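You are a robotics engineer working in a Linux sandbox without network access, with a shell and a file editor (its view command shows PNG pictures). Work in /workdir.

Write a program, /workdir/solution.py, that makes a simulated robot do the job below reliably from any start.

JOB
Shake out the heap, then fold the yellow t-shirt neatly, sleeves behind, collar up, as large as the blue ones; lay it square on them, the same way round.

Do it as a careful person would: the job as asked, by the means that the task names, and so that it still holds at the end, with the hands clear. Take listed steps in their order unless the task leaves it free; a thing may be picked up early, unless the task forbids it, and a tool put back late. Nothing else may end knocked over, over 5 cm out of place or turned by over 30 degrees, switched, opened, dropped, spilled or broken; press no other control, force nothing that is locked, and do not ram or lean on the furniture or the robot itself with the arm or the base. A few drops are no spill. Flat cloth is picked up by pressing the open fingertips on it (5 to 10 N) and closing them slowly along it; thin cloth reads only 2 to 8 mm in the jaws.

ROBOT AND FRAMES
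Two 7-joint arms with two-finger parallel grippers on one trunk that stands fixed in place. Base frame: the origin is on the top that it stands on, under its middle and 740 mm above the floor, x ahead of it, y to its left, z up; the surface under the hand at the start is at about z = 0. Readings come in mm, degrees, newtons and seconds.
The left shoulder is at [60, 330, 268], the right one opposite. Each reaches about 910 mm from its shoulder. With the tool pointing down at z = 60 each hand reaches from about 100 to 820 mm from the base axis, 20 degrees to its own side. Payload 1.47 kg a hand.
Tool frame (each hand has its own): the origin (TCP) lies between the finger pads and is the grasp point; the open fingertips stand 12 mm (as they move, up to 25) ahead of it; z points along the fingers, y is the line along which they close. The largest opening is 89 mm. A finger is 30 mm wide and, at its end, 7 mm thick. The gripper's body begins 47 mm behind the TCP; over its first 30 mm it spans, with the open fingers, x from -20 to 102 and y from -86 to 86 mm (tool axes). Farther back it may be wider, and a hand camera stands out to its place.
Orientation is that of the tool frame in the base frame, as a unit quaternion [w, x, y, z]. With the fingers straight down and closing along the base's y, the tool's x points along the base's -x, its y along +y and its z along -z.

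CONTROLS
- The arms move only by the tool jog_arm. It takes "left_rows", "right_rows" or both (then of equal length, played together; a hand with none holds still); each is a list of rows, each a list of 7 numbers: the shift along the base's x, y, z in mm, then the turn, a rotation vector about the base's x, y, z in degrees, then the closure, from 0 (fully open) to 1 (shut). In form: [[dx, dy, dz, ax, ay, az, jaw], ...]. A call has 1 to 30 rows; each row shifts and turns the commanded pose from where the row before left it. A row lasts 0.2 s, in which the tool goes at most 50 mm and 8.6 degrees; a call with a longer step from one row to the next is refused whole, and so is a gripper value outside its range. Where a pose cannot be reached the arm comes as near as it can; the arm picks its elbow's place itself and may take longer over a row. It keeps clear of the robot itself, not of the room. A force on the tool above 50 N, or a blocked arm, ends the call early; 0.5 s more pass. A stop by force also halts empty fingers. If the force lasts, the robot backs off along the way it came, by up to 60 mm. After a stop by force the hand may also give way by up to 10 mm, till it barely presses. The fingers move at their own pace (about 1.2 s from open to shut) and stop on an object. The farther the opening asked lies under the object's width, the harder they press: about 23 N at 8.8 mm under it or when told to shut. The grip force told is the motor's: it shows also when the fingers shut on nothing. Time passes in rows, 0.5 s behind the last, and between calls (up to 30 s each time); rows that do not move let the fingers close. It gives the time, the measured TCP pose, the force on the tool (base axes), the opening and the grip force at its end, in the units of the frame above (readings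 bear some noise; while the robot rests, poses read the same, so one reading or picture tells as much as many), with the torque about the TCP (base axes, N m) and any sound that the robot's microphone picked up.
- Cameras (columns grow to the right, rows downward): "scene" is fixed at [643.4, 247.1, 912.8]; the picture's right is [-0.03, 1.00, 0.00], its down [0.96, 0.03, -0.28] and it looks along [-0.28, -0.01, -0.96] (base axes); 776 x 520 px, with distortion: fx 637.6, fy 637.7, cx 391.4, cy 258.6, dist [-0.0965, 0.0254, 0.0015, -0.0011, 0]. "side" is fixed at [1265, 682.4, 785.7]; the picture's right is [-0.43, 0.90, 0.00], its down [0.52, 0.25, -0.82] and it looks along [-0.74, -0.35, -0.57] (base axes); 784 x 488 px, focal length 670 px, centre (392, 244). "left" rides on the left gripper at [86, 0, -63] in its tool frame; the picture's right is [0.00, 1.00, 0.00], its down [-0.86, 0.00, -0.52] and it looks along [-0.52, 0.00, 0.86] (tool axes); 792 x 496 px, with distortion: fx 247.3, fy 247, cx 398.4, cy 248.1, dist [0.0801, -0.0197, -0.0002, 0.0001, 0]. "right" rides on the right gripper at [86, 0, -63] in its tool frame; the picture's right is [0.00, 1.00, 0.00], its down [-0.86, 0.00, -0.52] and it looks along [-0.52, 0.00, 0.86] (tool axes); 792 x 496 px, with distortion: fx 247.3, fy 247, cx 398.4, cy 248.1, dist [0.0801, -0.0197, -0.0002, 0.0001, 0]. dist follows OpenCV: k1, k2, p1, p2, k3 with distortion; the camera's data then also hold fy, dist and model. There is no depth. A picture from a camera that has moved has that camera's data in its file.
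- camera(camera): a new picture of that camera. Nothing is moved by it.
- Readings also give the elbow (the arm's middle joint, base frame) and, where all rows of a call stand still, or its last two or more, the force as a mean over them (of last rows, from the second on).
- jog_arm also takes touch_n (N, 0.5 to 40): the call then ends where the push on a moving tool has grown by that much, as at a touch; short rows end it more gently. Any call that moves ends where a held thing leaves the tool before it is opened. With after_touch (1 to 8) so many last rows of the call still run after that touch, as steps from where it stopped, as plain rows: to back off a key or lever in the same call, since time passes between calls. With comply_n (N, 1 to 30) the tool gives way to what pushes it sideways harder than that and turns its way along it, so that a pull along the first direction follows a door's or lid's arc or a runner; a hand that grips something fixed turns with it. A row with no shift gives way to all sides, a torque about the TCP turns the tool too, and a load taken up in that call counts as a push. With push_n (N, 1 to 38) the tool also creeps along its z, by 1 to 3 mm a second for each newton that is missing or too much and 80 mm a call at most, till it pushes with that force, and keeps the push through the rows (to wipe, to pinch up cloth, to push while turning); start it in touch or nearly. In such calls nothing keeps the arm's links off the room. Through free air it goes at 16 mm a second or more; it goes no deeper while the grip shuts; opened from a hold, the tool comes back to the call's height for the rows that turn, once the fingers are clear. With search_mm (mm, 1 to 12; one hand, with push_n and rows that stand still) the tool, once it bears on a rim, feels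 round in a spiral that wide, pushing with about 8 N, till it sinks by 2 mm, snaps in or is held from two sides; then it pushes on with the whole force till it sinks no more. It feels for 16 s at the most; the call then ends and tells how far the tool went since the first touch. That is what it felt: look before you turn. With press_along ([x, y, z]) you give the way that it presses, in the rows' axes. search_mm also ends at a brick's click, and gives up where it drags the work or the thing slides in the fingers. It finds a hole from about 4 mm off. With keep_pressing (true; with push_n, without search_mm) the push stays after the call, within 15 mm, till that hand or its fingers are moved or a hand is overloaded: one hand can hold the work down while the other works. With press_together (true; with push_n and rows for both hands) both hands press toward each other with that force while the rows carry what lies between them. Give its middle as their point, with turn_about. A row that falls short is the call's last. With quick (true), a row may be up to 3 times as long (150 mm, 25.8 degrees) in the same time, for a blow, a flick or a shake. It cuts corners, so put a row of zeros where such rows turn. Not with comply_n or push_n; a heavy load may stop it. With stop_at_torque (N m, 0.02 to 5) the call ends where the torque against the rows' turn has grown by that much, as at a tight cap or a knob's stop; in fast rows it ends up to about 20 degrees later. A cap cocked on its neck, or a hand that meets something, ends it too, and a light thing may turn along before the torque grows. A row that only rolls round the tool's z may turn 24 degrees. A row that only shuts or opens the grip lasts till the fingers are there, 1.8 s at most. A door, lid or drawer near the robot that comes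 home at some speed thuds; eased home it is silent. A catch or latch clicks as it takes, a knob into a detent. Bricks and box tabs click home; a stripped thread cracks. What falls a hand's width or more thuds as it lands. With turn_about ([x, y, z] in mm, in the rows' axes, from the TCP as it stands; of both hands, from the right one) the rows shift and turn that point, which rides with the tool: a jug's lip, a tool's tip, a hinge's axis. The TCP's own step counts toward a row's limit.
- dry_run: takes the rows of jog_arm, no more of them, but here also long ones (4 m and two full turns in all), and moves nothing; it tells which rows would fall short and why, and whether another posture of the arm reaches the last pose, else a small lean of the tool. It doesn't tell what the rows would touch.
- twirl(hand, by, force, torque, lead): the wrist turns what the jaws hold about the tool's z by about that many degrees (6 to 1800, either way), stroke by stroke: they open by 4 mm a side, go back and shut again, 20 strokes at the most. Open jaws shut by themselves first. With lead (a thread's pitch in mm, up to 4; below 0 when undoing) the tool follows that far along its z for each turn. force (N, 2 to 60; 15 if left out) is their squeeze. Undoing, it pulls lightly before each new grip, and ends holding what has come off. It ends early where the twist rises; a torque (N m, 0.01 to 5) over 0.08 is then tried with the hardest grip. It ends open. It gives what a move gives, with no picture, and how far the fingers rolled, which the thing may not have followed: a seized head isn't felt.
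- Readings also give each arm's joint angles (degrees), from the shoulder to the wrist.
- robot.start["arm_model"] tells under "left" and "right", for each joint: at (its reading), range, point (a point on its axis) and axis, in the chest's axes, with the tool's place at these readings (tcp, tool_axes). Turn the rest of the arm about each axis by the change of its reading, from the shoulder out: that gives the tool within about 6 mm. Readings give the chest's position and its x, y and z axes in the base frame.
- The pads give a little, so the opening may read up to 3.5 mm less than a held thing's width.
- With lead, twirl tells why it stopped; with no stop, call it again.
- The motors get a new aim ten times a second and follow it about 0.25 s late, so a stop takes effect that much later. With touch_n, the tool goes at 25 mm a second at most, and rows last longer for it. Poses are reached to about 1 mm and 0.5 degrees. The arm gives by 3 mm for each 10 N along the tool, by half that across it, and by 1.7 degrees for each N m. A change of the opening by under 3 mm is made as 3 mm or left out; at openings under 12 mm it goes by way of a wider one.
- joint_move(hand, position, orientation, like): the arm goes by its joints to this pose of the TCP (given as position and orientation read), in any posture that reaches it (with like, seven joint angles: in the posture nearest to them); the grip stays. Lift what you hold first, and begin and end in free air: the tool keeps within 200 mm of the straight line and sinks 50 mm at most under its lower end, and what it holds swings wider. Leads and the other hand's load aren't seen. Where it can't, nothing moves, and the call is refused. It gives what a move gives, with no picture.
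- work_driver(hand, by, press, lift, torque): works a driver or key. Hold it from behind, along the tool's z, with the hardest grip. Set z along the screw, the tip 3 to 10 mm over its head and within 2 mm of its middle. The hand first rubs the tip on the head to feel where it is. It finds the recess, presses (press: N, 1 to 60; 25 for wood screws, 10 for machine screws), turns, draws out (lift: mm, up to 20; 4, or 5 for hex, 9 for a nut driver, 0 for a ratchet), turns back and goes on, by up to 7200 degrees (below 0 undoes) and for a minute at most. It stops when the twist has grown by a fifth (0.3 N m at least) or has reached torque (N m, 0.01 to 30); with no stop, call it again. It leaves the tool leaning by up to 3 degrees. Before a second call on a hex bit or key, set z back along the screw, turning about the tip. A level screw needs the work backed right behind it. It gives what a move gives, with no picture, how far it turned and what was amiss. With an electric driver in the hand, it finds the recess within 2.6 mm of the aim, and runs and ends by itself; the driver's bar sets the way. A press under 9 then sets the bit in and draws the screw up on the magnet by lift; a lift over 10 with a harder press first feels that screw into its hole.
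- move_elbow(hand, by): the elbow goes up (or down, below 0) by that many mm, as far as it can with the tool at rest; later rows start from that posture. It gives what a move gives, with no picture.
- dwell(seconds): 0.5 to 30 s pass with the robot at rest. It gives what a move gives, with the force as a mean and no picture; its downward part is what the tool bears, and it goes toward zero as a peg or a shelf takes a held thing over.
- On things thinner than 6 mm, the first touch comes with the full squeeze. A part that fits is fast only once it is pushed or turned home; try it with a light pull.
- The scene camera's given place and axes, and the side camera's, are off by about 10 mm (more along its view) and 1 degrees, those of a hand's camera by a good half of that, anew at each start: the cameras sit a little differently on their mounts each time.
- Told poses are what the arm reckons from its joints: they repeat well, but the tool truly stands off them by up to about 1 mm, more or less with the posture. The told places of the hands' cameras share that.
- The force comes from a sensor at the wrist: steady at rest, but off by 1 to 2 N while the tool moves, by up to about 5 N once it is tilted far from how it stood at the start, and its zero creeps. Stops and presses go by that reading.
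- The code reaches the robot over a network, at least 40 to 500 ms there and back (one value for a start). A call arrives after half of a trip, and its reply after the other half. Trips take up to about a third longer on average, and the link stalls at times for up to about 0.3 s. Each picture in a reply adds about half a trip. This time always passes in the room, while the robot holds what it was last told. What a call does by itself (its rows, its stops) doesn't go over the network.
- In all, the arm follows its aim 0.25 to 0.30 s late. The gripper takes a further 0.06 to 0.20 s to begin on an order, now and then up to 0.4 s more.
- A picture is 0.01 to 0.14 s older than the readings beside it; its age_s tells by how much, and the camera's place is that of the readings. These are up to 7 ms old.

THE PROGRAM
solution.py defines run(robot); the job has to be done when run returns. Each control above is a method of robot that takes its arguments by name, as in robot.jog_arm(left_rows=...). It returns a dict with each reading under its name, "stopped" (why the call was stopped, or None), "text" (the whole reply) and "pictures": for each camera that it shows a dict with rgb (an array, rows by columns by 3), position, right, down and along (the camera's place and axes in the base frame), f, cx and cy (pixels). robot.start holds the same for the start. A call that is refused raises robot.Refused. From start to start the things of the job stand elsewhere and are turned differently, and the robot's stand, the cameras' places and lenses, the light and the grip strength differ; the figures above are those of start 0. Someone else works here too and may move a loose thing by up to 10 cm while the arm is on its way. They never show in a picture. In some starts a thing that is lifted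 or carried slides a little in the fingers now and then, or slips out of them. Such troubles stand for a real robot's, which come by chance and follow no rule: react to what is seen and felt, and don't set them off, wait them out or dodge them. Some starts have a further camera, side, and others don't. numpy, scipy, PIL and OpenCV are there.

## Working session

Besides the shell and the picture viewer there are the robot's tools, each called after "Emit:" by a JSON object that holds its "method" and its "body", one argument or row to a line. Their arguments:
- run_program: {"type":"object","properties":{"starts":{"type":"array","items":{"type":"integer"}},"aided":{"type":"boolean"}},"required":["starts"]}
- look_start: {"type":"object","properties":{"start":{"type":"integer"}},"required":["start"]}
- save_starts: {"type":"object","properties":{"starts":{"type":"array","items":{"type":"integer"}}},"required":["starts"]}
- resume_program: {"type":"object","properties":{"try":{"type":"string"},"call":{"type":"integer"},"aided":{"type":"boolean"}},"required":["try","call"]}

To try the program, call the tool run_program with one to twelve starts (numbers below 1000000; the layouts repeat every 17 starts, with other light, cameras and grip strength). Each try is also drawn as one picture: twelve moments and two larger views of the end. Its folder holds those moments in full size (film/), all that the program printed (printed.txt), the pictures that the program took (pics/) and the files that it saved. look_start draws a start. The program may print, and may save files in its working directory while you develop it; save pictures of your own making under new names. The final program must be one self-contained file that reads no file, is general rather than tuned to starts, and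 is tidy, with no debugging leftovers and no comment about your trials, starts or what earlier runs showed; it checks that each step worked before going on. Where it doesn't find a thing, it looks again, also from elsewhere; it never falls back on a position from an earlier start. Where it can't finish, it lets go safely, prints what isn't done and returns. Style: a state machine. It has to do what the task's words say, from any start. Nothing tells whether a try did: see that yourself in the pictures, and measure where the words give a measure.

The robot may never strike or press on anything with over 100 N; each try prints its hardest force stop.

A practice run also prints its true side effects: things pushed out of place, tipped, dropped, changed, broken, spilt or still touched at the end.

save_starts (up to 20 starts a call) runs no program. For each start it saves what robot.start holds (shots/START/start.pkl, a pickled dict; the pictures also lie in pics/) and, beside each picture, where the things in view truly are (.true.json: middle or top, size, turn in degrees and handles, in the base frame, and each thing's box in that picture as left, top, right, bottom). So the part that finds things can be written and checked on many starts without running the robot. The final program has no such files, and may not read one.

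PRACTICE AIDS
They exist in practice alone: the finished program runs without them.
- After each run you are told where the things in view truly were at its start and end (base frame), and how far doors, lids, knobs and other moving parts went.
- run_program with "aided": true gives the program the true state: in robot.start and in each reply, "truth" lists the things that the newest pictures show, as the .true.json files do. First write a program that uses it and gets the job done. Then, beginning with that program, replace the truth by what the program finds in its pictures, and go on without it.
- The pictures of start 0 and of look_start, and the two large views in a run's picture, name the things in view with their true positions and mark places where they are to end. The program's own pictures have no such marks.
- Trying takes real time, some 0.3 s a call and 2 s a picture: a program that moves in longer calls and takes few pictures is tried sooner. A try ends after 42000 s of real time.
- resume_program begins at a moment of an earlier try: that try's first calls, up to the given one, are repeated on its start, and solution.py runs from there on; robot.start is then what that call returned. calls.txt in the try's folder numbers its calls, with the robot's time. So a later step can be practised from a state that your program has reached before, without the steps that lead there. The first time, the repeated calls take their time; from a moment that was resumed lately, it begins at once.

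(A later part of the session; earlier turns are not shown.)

```bash
cd /workdir; export OPENBLAS_NUM_THREADS=1; cat > /tmp/p1.py <<'EOF'
import sys; sys.path.insert(0,'/workdir/dev')
from views import *
run='035_start1011'; V=run_views(run,1011); room=Room(*ROOMS[1011%17]); ims=[]
for n,cam,load,_ in V:
    if cam!='scene' or n<150 or n>345: continue
    v=load(); c=Chart(np.array([265.,40,0]),200,[v],room,37)
    line=np.arange(200,-200,-1.6); cells=np.stack(np.meshgrid(line,line,indexing='ij'),-1); P=np.concatenate([cells+[265,40],np.full(cells.shape[:2]+(1,),40.)],-1)
    im=cv2.imread(f'/workdir/runs/{run}/pics/'+v.name); uv=v.project(P) if hasattr(v,'project') else None
    if isinstance(uv,tuple): uv=uv[0]
    o=cv2.remap(im,uv[...,0].astype('f4'),uv[...,1].astype('f4'),1); cv2.putText(o,str(n),(4,18),0,.6,(0,0,255),2); ims.append(o)
while len(ims)%6: ims.append(ims[0]*0)
cv2.imwrite('/tmp/m.jpg',np.vstack([np.hstack(ims[i:i+6]) for i in range(0,len(ims),6)]))
EOF
grep -n "    def " src/d_sight.py | head -12; python /tmp/p1.py; grep "HOLD\|^[0-9]* jog_arm [0-9]* *|" runs/035_start1011/printed.txt | awk '($1>165 && $1<275) || $1=="HOLD"' | cut -c1-135 | sed -n 5,42p
```

```text
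77:    def floor_share(beyond, beside):
81:    def guess(side):
92:    def __init__(self, room):
97:    def places(self):
101:    def add(self, view):
114:        def misses(pose):
145:    def __init__(self, origin, step):
148:    def index(self, points):
151:    def place(self, indices):
155:    def at(self, values, points):
165:    def __init__(self, centre, half, views, room, height, overhang=None, step=2.0):
187:    def merged(self, colour, unknown=-1):
  HOLD HH sure 0.53  spot [366, 518] 324 side -1 keep 0 lift 1 strain 1.3 cost 6 l[442, 482, 8]>[486, 625, 12] lean 7 r[417, 301, 9]>[3
176 jog_arm 5  | think 0.4 real 17/4302 t 401.0(+3.2)  l[441, 485, 35] w46.5 f2 r[416, 298, 36] w46.5 f0
178 jog_arm 5  | think 0.1 real 65/4444 t 405.7(+1.9)  l[465, 453, 159] w7.7 f1 r[443, 291, 156] w7.3 f1
179 jog_arm 9  | think 0.1 real 112/4556 t 408.3(+2.6)  l[828, 256, 479] w6.6 f2 r[753, 116, 486] w7.3 f3
180 jog_arm 11  | think 0.1 real 44/4600 t 409.7(+1.4) stopped in row 2 (left hand): the force on the tool changed by as much as was as
181 jog_arm 30  | think 1.5 real 298/4900 t 418.1(+8.4)  l[374, 480, 36] w6.3 f8 r[302, 361, 38] w6.6 f1
182 jog_arm 7  | think 0.0 real 113/5013 t 420.4(+2.3)  l[363, 502, 137] w88.9 f1 r[275, 356, 142] w88.9 f1
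  HOLD one sure 0.46  spot [259, 200] 24 side 1 keep 0 lift 1 strain 0.9 cost 6 l[451, 259, 7]>[291, 214, 11] lean 6 2s
192 jog_arm 4  | think 0.4 real 26/5101 t 439.5(+3.5)  l[451, 257, 33] w45.5 f0 r[432, -178, 326] w88.9 f1
194 jog_arm 5  | think 0.1 real 94/5289 t 444.2(+2.5)  l[479, 285, 178] w4.5 f2 r[432, -178, 326] w88.9 f1
195 jog_arm 9  | think 0.1 real 129/5418 t 447.7(+3.5)  l[797, 468, 549] w3.8 f2 r[432, -178, 326] w88.9 f1
196 jog_arm 26  | think 0.1 real 165/5583 t 453.6(+5.9)  l[298, 210, 36] w3.5 f1 r[432, -178, 326] w88.9 f1
197 jog_arm 9  | think 0.0 real 55/5638 t 456.7(+3.1)  l[272, 194, 143] w88.9 f1 r[432, -178, 326] w88.9 f0
  HOLD HS sure 0.47  spot [259, 412] 348 side -1 keep 0 lift 1 strain 1.1 cost 4 l[741, 326, 8]>[341, 630, 9] lean 9 r[274, 221, 8]>[24
212 jog_arm 5  | think 0.4 real 15/5740 t 482.9(+3.3)  l[740, 321, 36] w46.5 f1 r[274, 217, 35] w45.5 f0
214 jog_arm 4  | think 0.1 real 77/5901 t 487.0(+1.7)  l[737, 361, 144] w3.8 f1 r[326, 201, 143] w4.9 f1
215 jog_arm 7  | think 0.1 real 111/6012 t 489.9(+2.9)  l[804, 515, 415] w3.8 f2 r[644, 99, 419] w4.9 f1
216 jog_arm 3  | think 0.0 real 48/6060 t 491.6(+1.7)  l[813, 537, 415] w3.8 f3 r[635, 78, 419] w4.9 f2
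217 jog_arm 18  | think 0.1 real 103/6164 t 495.9(+4.3)  l[336, 633, 34] w3.8 f1 r[242, 182, 59] w4.9 f1
218 jog_arm 8  | think 0.0 real 49/6212 t 499.0(+3.1)  l[320, 656, 138] w88.9 f1 r[222, 169, 163] w88.5 f0
  HOLD AA sure 0.98  spot [325, 475] 324 side -1 keep 0 lift 1 strain 1.4 cost 12 l[436, 591, 7]>[441, 576, 10] lean 6 r[590, 351, 18]>
232 jog_arm 5  | think 0.3 real 11/6317 t 534.8(+3.2)  l[441, 589, 34] w45.5 f1 r[585, 334, 34] w45.8 f1
234 jog_arm 5  | think 0.1 real 65/6431 t 539.6(+2.5)  l[465, 550, 149] w3.1 f1 r[575, 305, 144] w3.8 f1
235 jog_arm 8  | think 0.1 real 66/6498 t 542.1(+2.5)  l[804, 279, 440] w3.1 f2 r[655, 65, 452] w3.8 f1
236 jog_arm 4  | think 0.0 real 31/6529 t 543.7(+1.6) stopped in row 3 (right hand): the force on the tool changed by as much as was as
237 jog_arm 17  | think 0.1 real 169/6697 t 548.6(+4.9)  l[422, 559, 34] w3.1 f0 r[283, 346, 38] w3.8 f0
238 jog_arm 7  | think 0.0 real 68/6765 t 551.5(+2.9)  l[413, 587, 141] w88.9 f1 r[253, 347, 140] w88.9 f0
  HOLD HH sure 1.00 straight spot [325, 517] 324 side -1 keep -1 lift 1 strain 0.2 cost 6 l[758, 340, 6]>[439, 615, 10] lean 10 r[558, 
261 jog_arm 4  | think 0.3 real 36/6922 t 590.1(+3.7)  l[755, 341, 32] w36.0 f1 r[557, 99, 30] w36.0 f0
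263 jog_arm 4  | think 0.1 real 55/7040 t 593.8(+1.7)  l[750, 332, 160] w3.5 f1 r[569, 111, 160] w3.1 f1
264 jog_arm 8  | think 0.1 real 101/7141 t 597.2(+3.4)  l[834, 309, 470] w3.1 f2 r[671, 70, 491] w3.1 f1
265 jog_arm 14  | think 0.1 real 122/7263 t 601.7(+4.5)  l[435, 623, 34] w3.1 f1 r[273, 369, 37] w3.1 f1
266 jog_arm 6  | think 0.0 real 55/7318 t 604.4(+2.7)  l[423, 652, 137] w88.5 f1 r[248, 365, 142] w88.9 f1
  HOLD one sure 0.38  spot [197, 221] 24 side 1 keep 0 lift 1 strain 0.3 cost 6 l[441, 359, 9]>[229, 235, 15] lean 12 3s
  HOLD AH sure 0.12  spot [367, 475] 324 side -1 keep 0 lift 1 strain 0.2 cost 3 l[505, 354, 7]>[528, 636, 11] lean 7 r[304, 213, 7]>[2
  HOLD HS sure 0.71  spot [282, 433] 348 side -1 keep 0 lift 1 strain 0.1 cost 2 l[461, 556, 6]>[364, 650, 9] lean 6 r[434, 138, 7]>[26
  HOLD SS sure 0.61  spot [303, 454] 336 side -1 keep 0 lift 1 strain 0.6 cost 3 l[364, 653, 7]>[429, 650, 10] lean 6 r[253, 193, 8]>[2
```

```bash
cd /workdir; ls src dev; wc -l src/*.py; cat dev/ed.py; cat dev/build.py
```

```text
dev:
__pycache__
acts.py
aid.py
b1.py
blue.py
build.py
charts.py
cloth.py
core.py
draw.py
ed.py
exp005.py
f.sh
faces.py
fold1.py
foldtest.py
gaptest.py
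gen.py
hooks.py
jit.py
lab.py
lab2.py
land.py
leant.py
lib.py
mk.sh
mkinline.py
mock.py
mock0.py
mont.py
ms.py
net.py
ov.py
piles.py
pinches.py
pm.py
pol.py
pr.sh
sheet.py
spots.py
stat1.py
steptest.py
table.py
top.py
views.py
why.py
z.py

src:
a_geom.py
b_arm.py
c_body.py
d_sight.py
e_moves.py
f_plans.py
g_eyes.py
h_holds.py
i_job.py
z_weights.py
   183 src/a_geom.py
   464 src/b_arm.py
   157 src/c_body.py
   340 src/d_sight.py
   417 src/e_moves.py
   529 src/f_plans.py
   216 src/g_eyes.py
   152 src/h_holds.py
   241 src/i_job.py
   155 src/z_weights.py
  2854 total
def edit(f,*pairs):
    s=open('/workdir/'+f).read()
    for a,b in pairs:
        assert s.count(a)==1,(f,a,s.count(a)); s=s.replace(a,b)
    open('/workdir/'+f,'w').write(s)
"""python dev/build.py NET [hooks file] -> solution.py"""
import sys,glob,pickle,base64,textwrap,numpy as np
sys.path.insert(0,'/workdir/dev')
def weights(name):
    import net; P=list(pickle.load(open(f'/workdir/data/{name}.net','rb')).P); P[-1]=P[-1][:,:3]
    q=np.clip(np.round(np.arcsinh(np.concatenate([p.ravel() for p in P])*20)*24),-127,127).astype('i1'); s=base64.b85encode(q.tobytes(),pad=True).decode()
    open('/workdir/src/z_weights.py','w').write('\n\n# The weights of the network in landmarks(), a byte each.\nWEIGHTS = """\n'+'\n'.join(s[i:i+120] for i in range(0,len(s),120))+'\n"""\n')
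if __name__=='__main__':
    if sys.argv[1]!='-': weights(sys.argv[1])
    s=''.join(open(f).read() for f in sorted(glob.glob('/workdir/src/[a-z]_*.py')))
    for f in sys.argv[2:]: s+='\n\n'+open(f).read()
    open('/workdir/solution.py','w').write(s); print(len(s.splitlines()),'lines')
```

```bash
cd /workdir; cat src/i_job.py
```

```text
# ---------------------------------------------------------------- the job

MOST_STEPS = 200
LONGEST = 38000.0       # seconds after which the shirt is not taken up again
ON_PILE = 16.5          # how far an edge of the folded shirt may end from the pile's
NEAR_ENOUGH = 23.0      # and how far where the arms can do no better
WIDENING = 14.0         # the folded shirt grows so much wider on its way to the pile
ALL_LAYERS = 2.2        # the least that the jaws read on both layers of an edge


class State(Enum):
    FIND_PILE = "finding the pile of blue shirts"
    INSPECT = "seeing how the yellow shirt lies"
    SHAKE_OUT = "shaking the shirt out"
    FOLD_SIDE = "folding a side in"
    CHECK_SIDES = "checking the folded sides"
    FOLD_HALF = "folding the shirt in half"
    CHECK_PACKET = "checking the folded shirt"
    CARRY = "bringing the folded shirt onto the pile"
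    DONE = "done"


# Where the job goes on after a trouble; a state that is not named here is tried again.
AFTER_TROUBLE = {State.SHAKE_OUT: State.INSPECT, State.FOLD_SIDE: State.CHECK_SIDES,
                 State.FOLD_HALF: State.CHECK_SIDES, State.CARRY: State.CHECK_PACKET}


class Job:
    """The state machine. Each state's method gives the next state; each handling is followed by a look."""

    def __init__(self, robot):
        self.body, self.deadline = Body(robot), time.time() + LONGEST
        views = [View(picture) for camera, picture in robot.start["pictures"].items() if camera != "side"]
        self.room = find_room(views, np.array([self.body.spheres(hand) for hand in HANDS]))
        self.handler = Handler(self.body, self.room)
        self.eyes, self.shaker = Eyes(self.handler), Shaker(self.handler)
        self.handlings, self.just_missed = 0, False
        self.planned_for = self.folder = self.carrier = self.spots = None
        self.expected = self.outline = self.spread = None                   # where the shirt should be; what was seen
        self.frame = self.folds = self.side = self.tries = None             # folds and tries are kept for each side
        self.packet, self.neat, self.moves = None, False, 0

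    def run(self):
        state = State.FIND_PILE
        try:
            for _ in range(MOST_STEPS):
                print(state.value)
                if state is State.DONE:
                    return
                state = self.step(state)
            raise Unfinished("too many steps have failed")
        except Unfinished as reason:
            self.let_go_safely()
            print(f"Not done: the yellow shirt does not lie folded on the pile. Stopped while {state.value}: {reason}.")

    def step(self, state):
        try:
            return getattr(self, state.name.lower())()
        except NoWay as trouble:
            if self.folds is not None and not self.moves:
                self.spots.shun(self.frame)
            return State.INSPECT if state is State.SHAKE_OUT else self.start_over(trouble)
        except (Trouble, self.body.robot.Refused, ValueError, IndexError) as trouble:
            self.report(trouble)
            self.let_go_safely()
            return AFTER_TROUBLE.get(state, state)

    # ---- what the states share

    def report(self, trouble):
        print(f"  {trouble}")

    def let_go_safely(self):
        for _ in range(3):
            with contextlib.suppress(Trouble, self.body.robot.Refused):
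                return self.handler.let_go_anywhere()

    def start_over(self, reason):
        self.report(reason)
        if self.folds is not None and any(self.tries.values()):
            self.spread, self.shaker.hem = Spread(self.outline, 0), None
        self.folds = None
        return State.SHAKE_OUT

    def plan_ahead(self):
        """Work out the spots for folding, anew if the pile has moved."""
        if self.planned_for is None or norm(self.planned_for.corners() - self.room.pile.corners()).max() > 25:
            self.planned_for = self.room.pile
            self.spots = Spots(self.handler, self.folder, self.carrier)

    def see(self, height):
        self.outline = self.eyes.shirt(self.expected, height)
        self.expected = self.outline.points

    def take(self, course, keys, least=ALL_LAYERS):
        """Go to the course's grips, correct so many of its keys by a look from there, and pinch the cloth."""
        if time.time() > self.deadline:
            raise Unfinished("the time is up")
        self.handler.approach(course)
        shifts = {hand: self.eyes.aim(hand, grip, self.outline) for hand, grip in course.grips.items()}
        course.correct(shifts, keys)
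        self.handlings += 1
        self.handler.pinch(course)
        held = self.handler.holding() if self.just_missed else self.handler.holding(least)
        empty = [grip.middle for hand, grip in course.grips.items() if hand not in held]
        self.just_missed, self.shaker.missed = bool(empty), self.shaker.missed + empty if empty else []
        if empty:
            raise Trouble("the jaws have not caught the cloth")
        self.handler.check_course(course, 1)

    def lay_down(self, course, speed, lifted=False):
        """What has been lifted stops swinging before it is set down."""
        stages = np.arange(2, course.count - 2)
        for part in (stages[:-4], stages[-4:]) if lifted else (stages,):
            self.handler.carry(course, part, speed, homeward=lifted and part[0] == 2)
        self.handler.let_go(course)

    # ---- the states

    def find_pile(self):
        self.expected = self.eyes.search(yellowness, 5000, "the yellow shirt")
        self.eyes.find_pile()
        self.folder, self.carrier = Folder(self.handler, self.room.pile.size), Carrier(self.handler, self.room.pile.size)
        return State.INSPECT

    def inspect(self):
        self.folds = None
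        self.see(4)
        self.spread = spread = Spread(self.outline, self.shaker.slack())
        if spread.open:
            spread.face = self.eyes.face(self.outline, spread.frame, self.shaker.hem[1] if self.shaker.hem else 0)
        if self.shaker.used and self.room.pile.outside(self.outline.rim).min() < 110:
            self.eyes.follow_pile()
        self.plan_ahead()
        if not (self.shaker.used and spread.flat and spread.face > 0):
            return State.SHAKE_OUT
        self.spots.rehearse(spread.frame)
        self.frame, self.folds, self.tries, self.moves = spread.frame, {}, {1: 0, -1: 0}, 0
        return self.next_fold()

    def shake_out(self):
        choice, laying, course = self.shaker.plan(self.outline, self.spread, self.spots)
        self.take(course, 2 * self.spread.open, 1.0)
        self.shaker.taken(laying, self.spread.area)
        for stages, speeds in (((1.18, 2), (130, 300)), ((3, 4), 420)):
            self.handler.move(course, stages, speeds)
            self.handler.check_course(course, stages[-1])
        self.expected = laying.footprint()
        stages = {6: 300, 7: 300, 8: 300, 9: 300}.items()
        if not choice.straight or not self.spread.open:
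            if len(course.hands) == 2:
                self.handler.stretch(course, 5)
            stages = [(5, 240), *[(5.45, 600), (5, 600)] * 2, *stages]
        self.handler.move(course, *zip(*stages))
        self.handler.let_go(course)
        self.shaker.laid(choice, laying, course.grips)
        return State.INSPECT

    def next_fold(self):
        """Choose the next fold from the outline: a side that sticks out, else the one in half."""
        width = self.folder.width
        for side in [*self.folds, *(side for side in (1, -1) if side not in self.folds)]:
            outs = side_profile(self.outline, self.frame, side)[1]
            line = self.folds.get(side, width - self.folds.get(-side, width / 2))
            edge = min(np.percentile(outs, 45), line + 20)
            if side in self.folds and np.sort(outs[3:-3])[2] < line - 32:
                return self.start_over("a side is folded in too far")
            if (outs < edge + 16).all():
                self.folds[side] = edge
                continue
            if self.tries[side] >= 5:
                return self.start_over("a side does not stay folded")
            self.side, self.folds[side] = side, line
            return State.FOLD_SIDE
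        right, left = self.folds[1], self.folds[-1]
        if not -14 < right + left - width < 24 or abs(right - left) > 46:
            return self.start_over("the sides are not folded evenly to the pile's width")
        return State.FOLD_HALF

    def fold_side(self):
        courses = self.folder.side(self.outline, self.frame, self.side, self.folds[self.side], len(self.folds) == 2)
        course = courses[self.tries[self.side] % len(courses)]
        self.take(course, course.count)
        self.tries[self.side] += 1
        self.expected = self.frame.at(pattern(self.folds))
        self.lay_down(course, 200)
        return State.CHECK_SIDES

    def check_sides(self):
        self.see(6)
        moved = Frame(self.outline.centre - 0.52 * LENGTH * self.frame.up, self.frame.angle)
        points = pattern(self.folds)
        points = points[(points[:, 0] * self.side < 70) & (np.abs(points[:, 0]) < HEM[0] + 5)]
        self.frame = frame = fit_pattern(self.outline, points, [self.frame, moved])
        ends = frame.at([(out, up) for out in (-54, 0, 54) for up in (0, NAPE[1] + abs(out) / 5)])
        if np.abs(self.outline.inside(ends)).max() > 30:
            return State.INSPECT
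        return self.next_fold()

    def fold_half(self):
        course, self.packet = self.folder.half(self.outline, self.frame)
        self.take(course, course.count)
        self.expected = ring(self.packet.origin, 190)
        self.lay_down(course, 240)
        return State.CHECK_PACKET

    def check_packet(self):
        views = self.eyes.follow_pile()
        near = norm(self.packet.origin - self.room.pile.origin) < 130
        self.outline, views = self.eyes.packet(self.packet.origin, views if near else None)
        self.packet, self.expected = packet_box(self.outline, self.packet.angle), self.outline.points
        misfit, size = self.carrier.misfit(self.packet), self.room.pile.size - (0 if self.moves else WIDENING, 0)
        flaws = packet_flaws(self.outline, views[:2], self.packet, size, self.room.ground(self.packet.origin) + PACKET_HEIGHT)
        worst, placed = max(flaws, key=flaws.get), misfit < ON_PILE + min(self.moves, 5)
        self.neat = flaws[worst] < 1 + 0.01 * min(self.handlings, 40)
        if self.neat and placed:
            return State.DONE
        # A shirt that hangs over the pile's edge looks less neat than it is, and drawing it into place may smooth it.
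        if not self.neat and (placed or not self.moves or flaws[worst] > min(1 + misfit / 30, 2.5)):
            self.plan_ahead()
            return self.start_over(f"the folded shirt is not neat: {worst}")
        return State.CARRY if self.moves < 8 else self.start_over("the folded shirt does not come to lie on the pile")

    def carry(self):
        try:
            move = self.carrier.plan(self.outline, self.packet)
        except NoWay:
            if self.neat and self.carrier.misfit(self.packet) < NEAR_ENOUGH:
                return State.DONE
            raise
        self.moves += 1
        self.take(move.course, 3)
        self.lay_down(move.course, 260 if move.lifted else 150, move.lifted)
        self.packet = move.goal
        return State.CHECK_PACKET


def run(robot):
    Job(robot).run()
```

```bash
cd /workdir; cat src/g_eyes.py
```

```text
# ---------------------------------------------------------------- finding the things

PILE_HEIGHT, PACKET_HEIGHT = 41.0, 17.0
ROUNDING = np.array([13.0, 21.0])   # its rounded edges make the pile look so much smaller than it is
SKEW = 2.0                          # a blue shirt's sides run this much askew of its middle line
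COLLAR_TIPS = 8.0                   # the tips of the collar stand out so far from the folded shirt's edge
OVERHANG = 45.0                     # the folded shirt stands out so far over the pile's edge before it sinks
SEAM_CONTRAST = 0.042               # between what a back shows at the neck and what a front does


def ring(centre, radius):
    """Points on a disc."""
    return at_height(centre, 0) + heading(137.5 * np.arange(60)) * radius * np.sqrt(np.linspace(0, 1, 60))[:, None]


class Eyes:
    """Finds the shirt and the pile, and looks again from elsewhere where they do not show in full."""

    def __init__(self, handler):
        self.handler, self.room = handler, handler.room
        self.first_sight = None     # the pile and its outline as they were found, and the vantage that they were seen from

    def search(self, colour, least, name):
        """Look over the table, part by part, till a patch of this colour shows. Gives points on it."""
        room = self.room
        views, looks = [self.handler.view(camera) for camera in ("scene", *HANDS)], 0
        for _ in range(10):
            chart = Chart(room.table.origin, 840, views, room, 20, 0, step=4)
            outline = chart.outline(colour, least)
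            if outline:
                return outline.points
            cells, unseen = chart.cells[::12, ::12], chart.source[::12, ::12] < 0
            on_table = room.on_table(cells) > 20
            near = norm(cells[on_table][:, None] - cells[on_table]) < 280
            part = near[(near @ ((unseen[on_table] + 0.1) * 0.1 ** looks)).argmax()]
            looks = looks + part
            views = self.handler.survey(cells[on_table][part])[:2] + views[:7]
        raise Unfinished(f"{name} cannot be found")

    def yellow(self, centre, half, views, height, overhang=0.0):
        """The outline of the yellow cloth in the views, or None. Cloth that overlaps the pile lies higher."""
        outline = Chart(centre, half, views, self.room, height).outline(yellowness, 6000)
        if outline and (self.room.pile.outside(outline.points) < -15).sum() > 12:
            outline = Chart(centre, half, views, self.room, height, overhang).outline(yellowness, 6000)
        return outline

    def hidden_rim(self, outline):
        beyond = outline.rim - 12 * outline.inward
        return beyond[outline.grid.hidden(beyond) & (self.handler.free(beyond, 500, 500) > 0)]

    def shirt(self, points, height):
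        """The shirt's outline. It is looked for at the points first."""
        earlier = []
        for attempt in range(5):
            views = self.handler.survey(points)
            outline = self.yellow(points.mean(0), 540, views[:2] + earlier + views[2:], height)
            if outline is None:
                points = self.search(yellowness, 5000, "the yellow shirt")
                continue
            hidden, astray = self.hidden_rim(outline), norm(outline.centre - at_height(points.mean(0), 0)) > 140
            if attempt >= 2 or not (astray or len(hidden) > 4):
                return outline
            points = np.r_[outline.points[::len(outline.points) // 60], hidden[::len(hidden) // 25 + 1]]
            earlier = views[:2] + earlier
        raise Trouble("the yellow shirt does not show from near")

    def packet(self, centre, views=None):
        """The folded shirt's outline in one view from straight above, and the views taken with that one.
        Views that are given are tried first."""
        sights = []
        for _ in range(4):
            views = views or self.overhead(centre)[1]
            outline = self.yellow(centre, 400, views[:1], PACKET_HEIGHT, OVERHANG)
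            if outline:
                doubt = len(self.hidden_rim(outline)) / len(outline.rim) * 10 + norm(outline.centre - centre) / 120
                sights.append((doubt, outline, views))
                if doubt < 0.8 + 0.7 * len(sights):
                    break
            centre, views = (outline or self.shirt(ring(centre, 190), PACKET_HEIGHT)).centre, None
        if not sights:
            raise Trouble("the folded shirt does not show from above")
        return min(sights, key=by_cost)[1:]

    def overhead(self, centre, vantage=None):
        """A vantage as straight above a folded shirt as can be, unless one is given, and the views from there."""
        points = ring(centre, 175) + 30 * UP
        vantage = vantage or self.handler.vantage(points, plumb=True)
        return vantage, self.handler.survey(points, vantage)

    def pile_chart(self, views, centre):
        return Chart(centre, 330, views, self.room, PILE_HEIGHT - 4)

    def find_pile(self):
        """Measure the pile. The dark seam of its neckline tells which way round it lies."""
        centre, sights = self.search(blueness, 12000, "the pile of blue shirts").mean(0), []
        for _ in range(6):
            vantage, views = self.overhead(centre)
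            chart = self.pile_chart(views, centre)
            outline = chart.outline(blueness, 12000)
            if outline is None:
                centre = self.search(blueness, 12000, "the pile of blue shirts").mean(0)
                continue
            box = outline.box(views[0].position, PILE_HEIGHT)
            facings = [Box(box.origin, box.angle + SKEW, box.size, box.height).facing(box.angle + turn) for turn in (0, 90, 180, 270)]
            facings = [Box(pile.origin, pile.angle, pile.size + ROUNDING, pile.height) for pile in facings]
            contrasts = np.array([find_neckline(views, pile, pile.size[1] / 2, PILE_HEIGHT) for pile in facings])
            doubt = (max(0.025 - np.diff(np.sort(contrasts))[-1], 0) * 160
                     + (chart.at(chart.source, outline.rim - 12 * outline.inward) != 0).mean() * 10
                     + max(0.92 - outline.area / box.size.prod(), 0) * 20 + norm(outline.centre - centre) / 60)
            sights.append((doubt, facings[contrasts.argmax()], outline, vantage))
            centre = outline.centre
            if doubt < 0.2 + 0.3 * len(sights):
                break
        if not sights:
            raise Trouble("the pile does not show from near")
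        self.first_sight = min(sights, key=by_cost)[1:]
        self.room.pile = self.first_sight[0]

    def follow_pile(self):
        """Look at the pile again from where it was first seen; it has moved as its bare edges have. Gives the views."""
        (first, outline, vantage), pile = self.first_sight, self.room.pile
        views = self.overhead(pile.origin, vantage)[1]
        chart = self.pile_chart(views[:1], pile.origin)
        blue = ndi.binary_opening(chart.merged(blueness) > 0) & chart.near_table
        covered = (chart.merged(yellowness) > 0) | (chart.source < 0)
        both = ndi.binary_fill_holes(ndi.binary_closing(blue | covered, iterations=3))
        bare = chart.cells[blue & ~ndi.binary_erosion(both) & ~ndi.binary_dilation(covered, iterations=3)][::4]
        if len(bare) > 10:
            whole = chart.outline(blueness, 0.8 * outline.area)
            moved = [Frame(first.at(first.local(outline.centre) - pile.local(whole.centre)), first.angle)] if whole else []
            fit = fit_pattern(outline, pile.local(bare), [first, *moved])
            self.room.pile = Box(pile.at(fit.local(first.origin)), pile.angle + first.angle - fit.angle, pile.size, pile.height)
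        return views

    def aim(self, hand, grip, outline):
        """How far the cloth lies off its outline round a grip, as the hand sees it from just above.
        Where the outline does not fit, as on a high heap, the cloth must at least end near the fingers."""
        chart = Chart(grip.middle, 85, [self.handler.view(hand)], self.room, outline.grid.height, outline.grid.overhang, 1.5)
        yellow = np.sign(chart.merged(yellowness, 0))
        near = (chart.source >= 0) & (np.abs(outline.inside(chart.cells)) < 32)
        cells, signs = chart.cells[near][::2], yellow[near][::2]
        weights = np.exp(-(norm((cells - grip.middle)[:, :2]) / 60) ** 2)
        line = np.arange(-18, 19, 1.5)
        shifts = np.stack(np.meshgrid(line, line, [0.0]), -1).reshape(-1, 3)
        wrong = np.clip(0.5 - signs * outline.inside(cells - shifts[:, None]) / 4, 0, 1) @ weights / (weights.sum() + 1)
        best = (wrong + norm(shifts) / 1500).argmin()
        if wrong[best] < 0.16:
            return shifts[best]
        across = chart.at(yellow, grip.held + np.outer(np.arange(0, 90, 6), grip.outward))
        if across[0] < 0 or across.min() > 0:
            raise Trouble("the shirt does not lie as it was seen")
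        return 0 * UP

    def face(self, outline, frame, expected):
        """Look at the open shirt's neck: 1 where its back is up, -1 where the front neckline shows.
        The face that is expected has the benefit of the doubt."""
        nape = 300 + min(outline.extent(frame.at((out, 300)), frame.up) for out in (-20, 0, 20))
        neck, least = ring(frame.at((0, nape - 30)), 90), SEAM_CONTRAST + 0.01 * expected
        for _ in range(3):
            contrast = find_neckline(self.handler.survey(neck)[:2], frame, nape + LENGTH - NAPE[1], 5)
            if contrast and abs(contrast - least) > 0.006:
                break
        return -1 if contrast > least else 1


# ---------------------------------------------------------------- judging how the shirt lies

class Spread:
    """How well the shirt is spread out, by its outline. Its face is 1 with the back up, -1 with the front up
    and 0 where that cannot be told."""

    def __init__(self, outline, slack):
        self.area, self.frame, self.open, self.flat, self.face = outline.area, None, False, False, 0
        if outline.area < 120000:
            return
        points = pattern()
        guesses = [Frame(outline.centre - 0.52 * LENGTH * heading(angle), angle) for angle in range(0, 360, 30)]
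        self.frame = frame = fit_pattern(outline, points, guesses)
        depths, (out, up) = outline.inside(frame.at(points)), np.abs(points).T
        trunk = (out < 120) | ((up > 55) & (up < 245))
        self.open = np.percentile(np.abs(depths[trunk]), 85) < 25
        seen = frame.local(outline.rim)
        self.flaws = [np.abs(depths[trunk]).max() / 17,
                      max(-seen[:, 1].min(), seen[:, 1].max() - LENGTH) / 18,
                      (SLEEVE_TIP[0] - min(seen[:, 0].max(), -seen[:, 0].min())) / 55,
                      -depths[up < 60].min() / 45,
                      (172000 - outline.area) / 11000]
        self.flat = max(self.flaws) < slack


def packet_box(outline, angle):
    """The rectangle of the folded shirt whose collar is at about this angle, with the collar's tips."""
    box = outline.box().facing(angle)
    return Box(box.at((0, COLLAR_TIPS / 2)), box.angle, box.size + (0, COLLAR_TIPS))


def creased_area(view, outline, packet, height):
    """How much of the folded shirt below its collar is taken up by narrow dark lines."""
    line = np.arange(-160, 160.0)
    cells = packet.at(np.stack(np.meshgrid(line, line), -1)) + height * UP
    dark = cv2.morphologyEx(view.shade(cells, 1.6), cv2.MORPH_BLACKHAT, cv2.getStructuringElement(cv2.MORPH_ELLIPSE, (15, 15)))
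    return ((dark > 0.12) & (outline.inside(cells) > 10) & (line[:, None] < packet.size[1] / 2 - 100)).sum()


def packet_flaws(outline, views, packet, size, height):
    """What keeps the folded shirt from being neat and of this size; each is over 1 where it will not do.
    The corners at its shoulders are rounder than those at its crease."""
    missing = -outline.inside(packet.corners()) * ~outline.grid.hidden(packet.corners(-15))
    contrast = find_neckline(views, packet, packet.size[1] / 2 - COLLAR_TIPS, height + 4)
    return {"size": np.abs(packet.size - size).max() / 22,
            "sticking out": packet.outside(outline.rim).max() / 14,
            "corners": (missing / [23, 23, 48, 48]).max(),
            "creases": creased_area(views[0], outline, packet, height) / 750,
            "collar": 0.72 * SEAM_CONTRAST / max(contrast, 1e-3)}
```

```bash
cd /workdir; cat src/h_holds.py
```

```text
# ---------------------------------------------------------------- choosing how to take up the crumpled shirt

ANYWHERE = 0.1          # the worth of a hold at any part that is no corner
HEAP_DEPTH = 17.0       # how far inside the edge of crumpled cloth the middle of the jaws is set


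def landmarks(outline):
    """For each point of the rim, how likely a hem corner, a sleeve tip and a shoulder lies just inside it.
    A small network that was taught on simulated crumpled shirts passes what each point sees along the rim."""
    weights = iter(np.sinh(np.frombuffer(base64.b85decode("".join(WEIGHTS.split())), np.int8) / 24) / 20)

    def take(rows, columns=40):
        return np.fromiter(weights, float, rows * columns).reshape(rows, columns)

    def layer(values, columns=40):
        return values @ take(values.shape[1], columns) + take(1, columns)

    state = np.maximum(layer(outline.features()), 0)
    for stride in (1, 3, 9, 20, 2, 6):
        taps = [np.roll(state, -stride * step, 0) for step in range(-2, 3)] + [state.mean(0)]
        state = state + np.maximum(layer(sum(tap * gain for tap, gain in zip(taps, take(6)))), 0)
    return dict(zip("HSA", 1 / (1 + np.exp(-layer(state, 3).T))))


class Choice:
    """Grips to take the shirt up by, the hold that they are hoped to give, and how sure that is.
    The span between the hands is that of the hold, unless the cloth between the grips lies straight.
    With the face of the shirt known, the first grip is at its side 1."""

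    def __init__(self, hold, grips, sureness, worth, straight=False, face=0):
        self.hold, self.grips, self.sureness, self.worth, self.straight, self.face = hold, grips, sureness, worth, straight, face
        self.span = norm(grips[0].held - grips[1].held) if straight else hold.span

    def keeping_side(self, grips):
        """At which side the left hand must end for the back to come up; 0 if that is not known."""
        return self.face if grips.get("left") is self.grips[0] else -self.face

    def face_after(self, laying, grips):
        return self.keeping_side(grips) * laying.side


class Shaker:
    """Plans the handlings that bring the shirt from a heap to lying flat with its back up."""

    def __init__(self, handler):
        self.handler, self.room = handler, handler.room
        self.used = []          # the layings so far, and the area that the shirt covered before each
        self.missed = []        # where the jaws have found no cloth since then
        self.hem = None         # the frame and the face of the shirt, if it was last laid down by its hem for sure

    def slack(self):
        """How far from flat the shirt may lie: the farther, the more often in a row it has been laid by its hem."""
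        by_hem = itertools.takewhile(lambda used: used[0].hold in (HOLDS["HH"], SWAP), reversed(self.used))
        return min(1.1 + 0.14 * len(list(by_hem)), 1.8)

    def vain(self, hold, spread):
        """The layings from such a hold that have lately failed to spread the shirt."""
        areas = [area for _, area in self.used[1:]] + [spread.area]
        alike = (HOLDS["HH"], SWAP) if hold is SWAP else (hold,)
        return [laying for (laying, before), after in list(zip(self.used, areas))[-4:]
                if laying.hold in alike and after < 1.1 * before and not spread.flat]

    def gain(self, choice, spread):
        """What a choice promises. Its hold counts for less each time that it has been in vain,
        and nothing comes of one hand taking the cloth where one hand has just let it go."""
        if choice.hold is ONE_HAND and any(
                last.hold is ONE_HAND and norm(choice.grips[0].middle - last.spot.origin) < 80 for last, _ in self.used[-1:]):
            return -HANDLING
        return 3 * HANDLING * choice.worth * (0.75 if spread.open or self.hem else 0.55) ** len(self.vain(choice.hold, spread))

    def usable(self, middles):
        usable = self.handler.footing(middles) > 22
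        for place in self.missed:
            usable &= norm((middles - place)[..., :2]) > 20
        return usable & (np.minimum(*(reach.cost(middles) for reach in self.handler.reach.values())) < 25)

    def choices(self, outline, spread):
        hem = (spread.frame, spread.face) if spread.open else self.hem
        found = self.hem_choices(outline, *hem) if hem else []
        hem_found, middles, peaks = bool(found), outline.rim + HEAP_DEPTH * outline.inward, []
        usable = self.usable(middles) & (outline.inside(middles + HEAP_DEPTH * outline.inward) > 3)
        for part, chances in landmarks(outline).items():
            chances = (chances + norm(outline.rim - outline.centre) / 1e4) * usable * self.handler.rng.uniform(0.9, 1, len(chances))
            for _ in range(3):
                best = chances.argmax()
                if chances[best]:
                    edge = outline.rim[best] + (self.room.ground(middles[best]) + 6) * UP
                    peaks.append((part, min(chances[best], 0.99), Grip(edge, -outline.inward[best], HEAP_DEPTH, 30)))
                chances = chances * (norm(middles - middles[best]) > 70)
        found += [Choice(ONE_HAND, [grip], chance, ANYWHERE + (ONE_HAND.worth - ANYWHERE) * chance) for _, chance, grip in peaks]
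        for (part, a, first), (partner, b, second) in itertools.combinations(peaks, 2):
            hold = HOLDS["".join(sorted(part + partner))]
            if 170 < norm(first.middle - second.middle) < hold.span + 60 and not (hem_found and hold is HOLDS["HH"]):
                found.append(Choice(hold, [first, second], a * b, hold.worth * a * b + 1.8 * ANYWHERE * (a + b - 2 * a * b)))
        return found

    def hem_choices(self, outline, frame, face):
        """The choices of the hem corners, if they show where the frame has them."""
        ways = {side: heading(frame.angle + 180 + DIAGONAL * side) for side in (1, -1)}
        tips = [outline.tip(frame.at((side * HEM[0], 0)), way) for side, way in ways.items()]
        grips = [Grip(tip + (self.room.ground(tip) + 3) * UP, way, 12) for tip, way in zip(tips, ways.values())]
        corners = frame.local(np.array(tips))
        if np.abs(np.abs(corners) - HEM).max() > 75 or not self.usable(np.array([grip.middle for grip in grips])).all():
            return []
        straight = norm(tips[0] - tips[1]) > 2 * HEM[0] - 18
        return [Choice(hold, grips, 1, 1.2 * hold.worth, straight, face) for hold in (HOLDS["HH"], SWAP)[:1 + abs(face)]]

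    def taken(self, laying, area):
        """Keep in mind that the shirt, which covered so much, has been taken up for this laying."""
        self.used.append((laying, area))
        self.hem = None

    def laid(self, choice, laying, grips):
        if choice.sureness == 1:
            self.hem = laying.spot, choice.face_after(laying, grips)

    def plan(self, outline, spread, spots):
        """The best choice, laying and course. A laying that may be the last is checked for the folds that follow."""
        for _ in range(3):
            choice, laying, course = self.best(outline, spread, spots)
            last = choice.sureness == 1 and choice.hold is not SWAP and choice.face_after(laying, course.grips) >= 0
            if not last or spots.bears_out(laying.spot):
                break
        return choice, laying, course

    def best(self, outline, spread, spots):
        """The choice, laying and course that promise to get the shirt flat soonest."""
        handler, plans = self.handler, []
        ways = [(0.4 * cost - self.gain(choice, spread), choice, grips)
                for choice in self.choices(outline, spread) for cost, grips in handler.hands_for(choice.grips)]
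        ways.sort(key=by_cost)
        for first in range(0, min(len(ways), 24), 6):
            for cost, choice, grips in ways[first:first + 6]:
                stale = sum(7 * spots.nearness(laying.spot, 100) for laying in self.vain(choice.hold, spread))
                liking = spots.liking(choice.hold, choice.sureness, choice.keeping_side(grips))
                liking = {side: costs + stale for side, costs in liking.items()}
                plans += [(cost + 0.4 * lay + rank, choice, grips, laying)
                          for rank, (lay, laying) in enumerate(spots.layings(grips, choice.hold, liking))]
            plans.sort(key=by_cost)
            best = None
            for cost, choice, grips, laying in plans[:12]:
                if best and cost > best[0]:
                    break
                course = handler.plan(grips, functools.partial(laying.keys, handler.bases, grips, choice.span))
                if course and (not best or cost + max(course.strain - 3, 0) < best[0]):
                    best = cost + max(course.strain - 3, 0), choice, laying, course
            if best:
                return best[1:]
            del plans[:12]
        raise NoWay("the arms cannot take the shirt up")
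```

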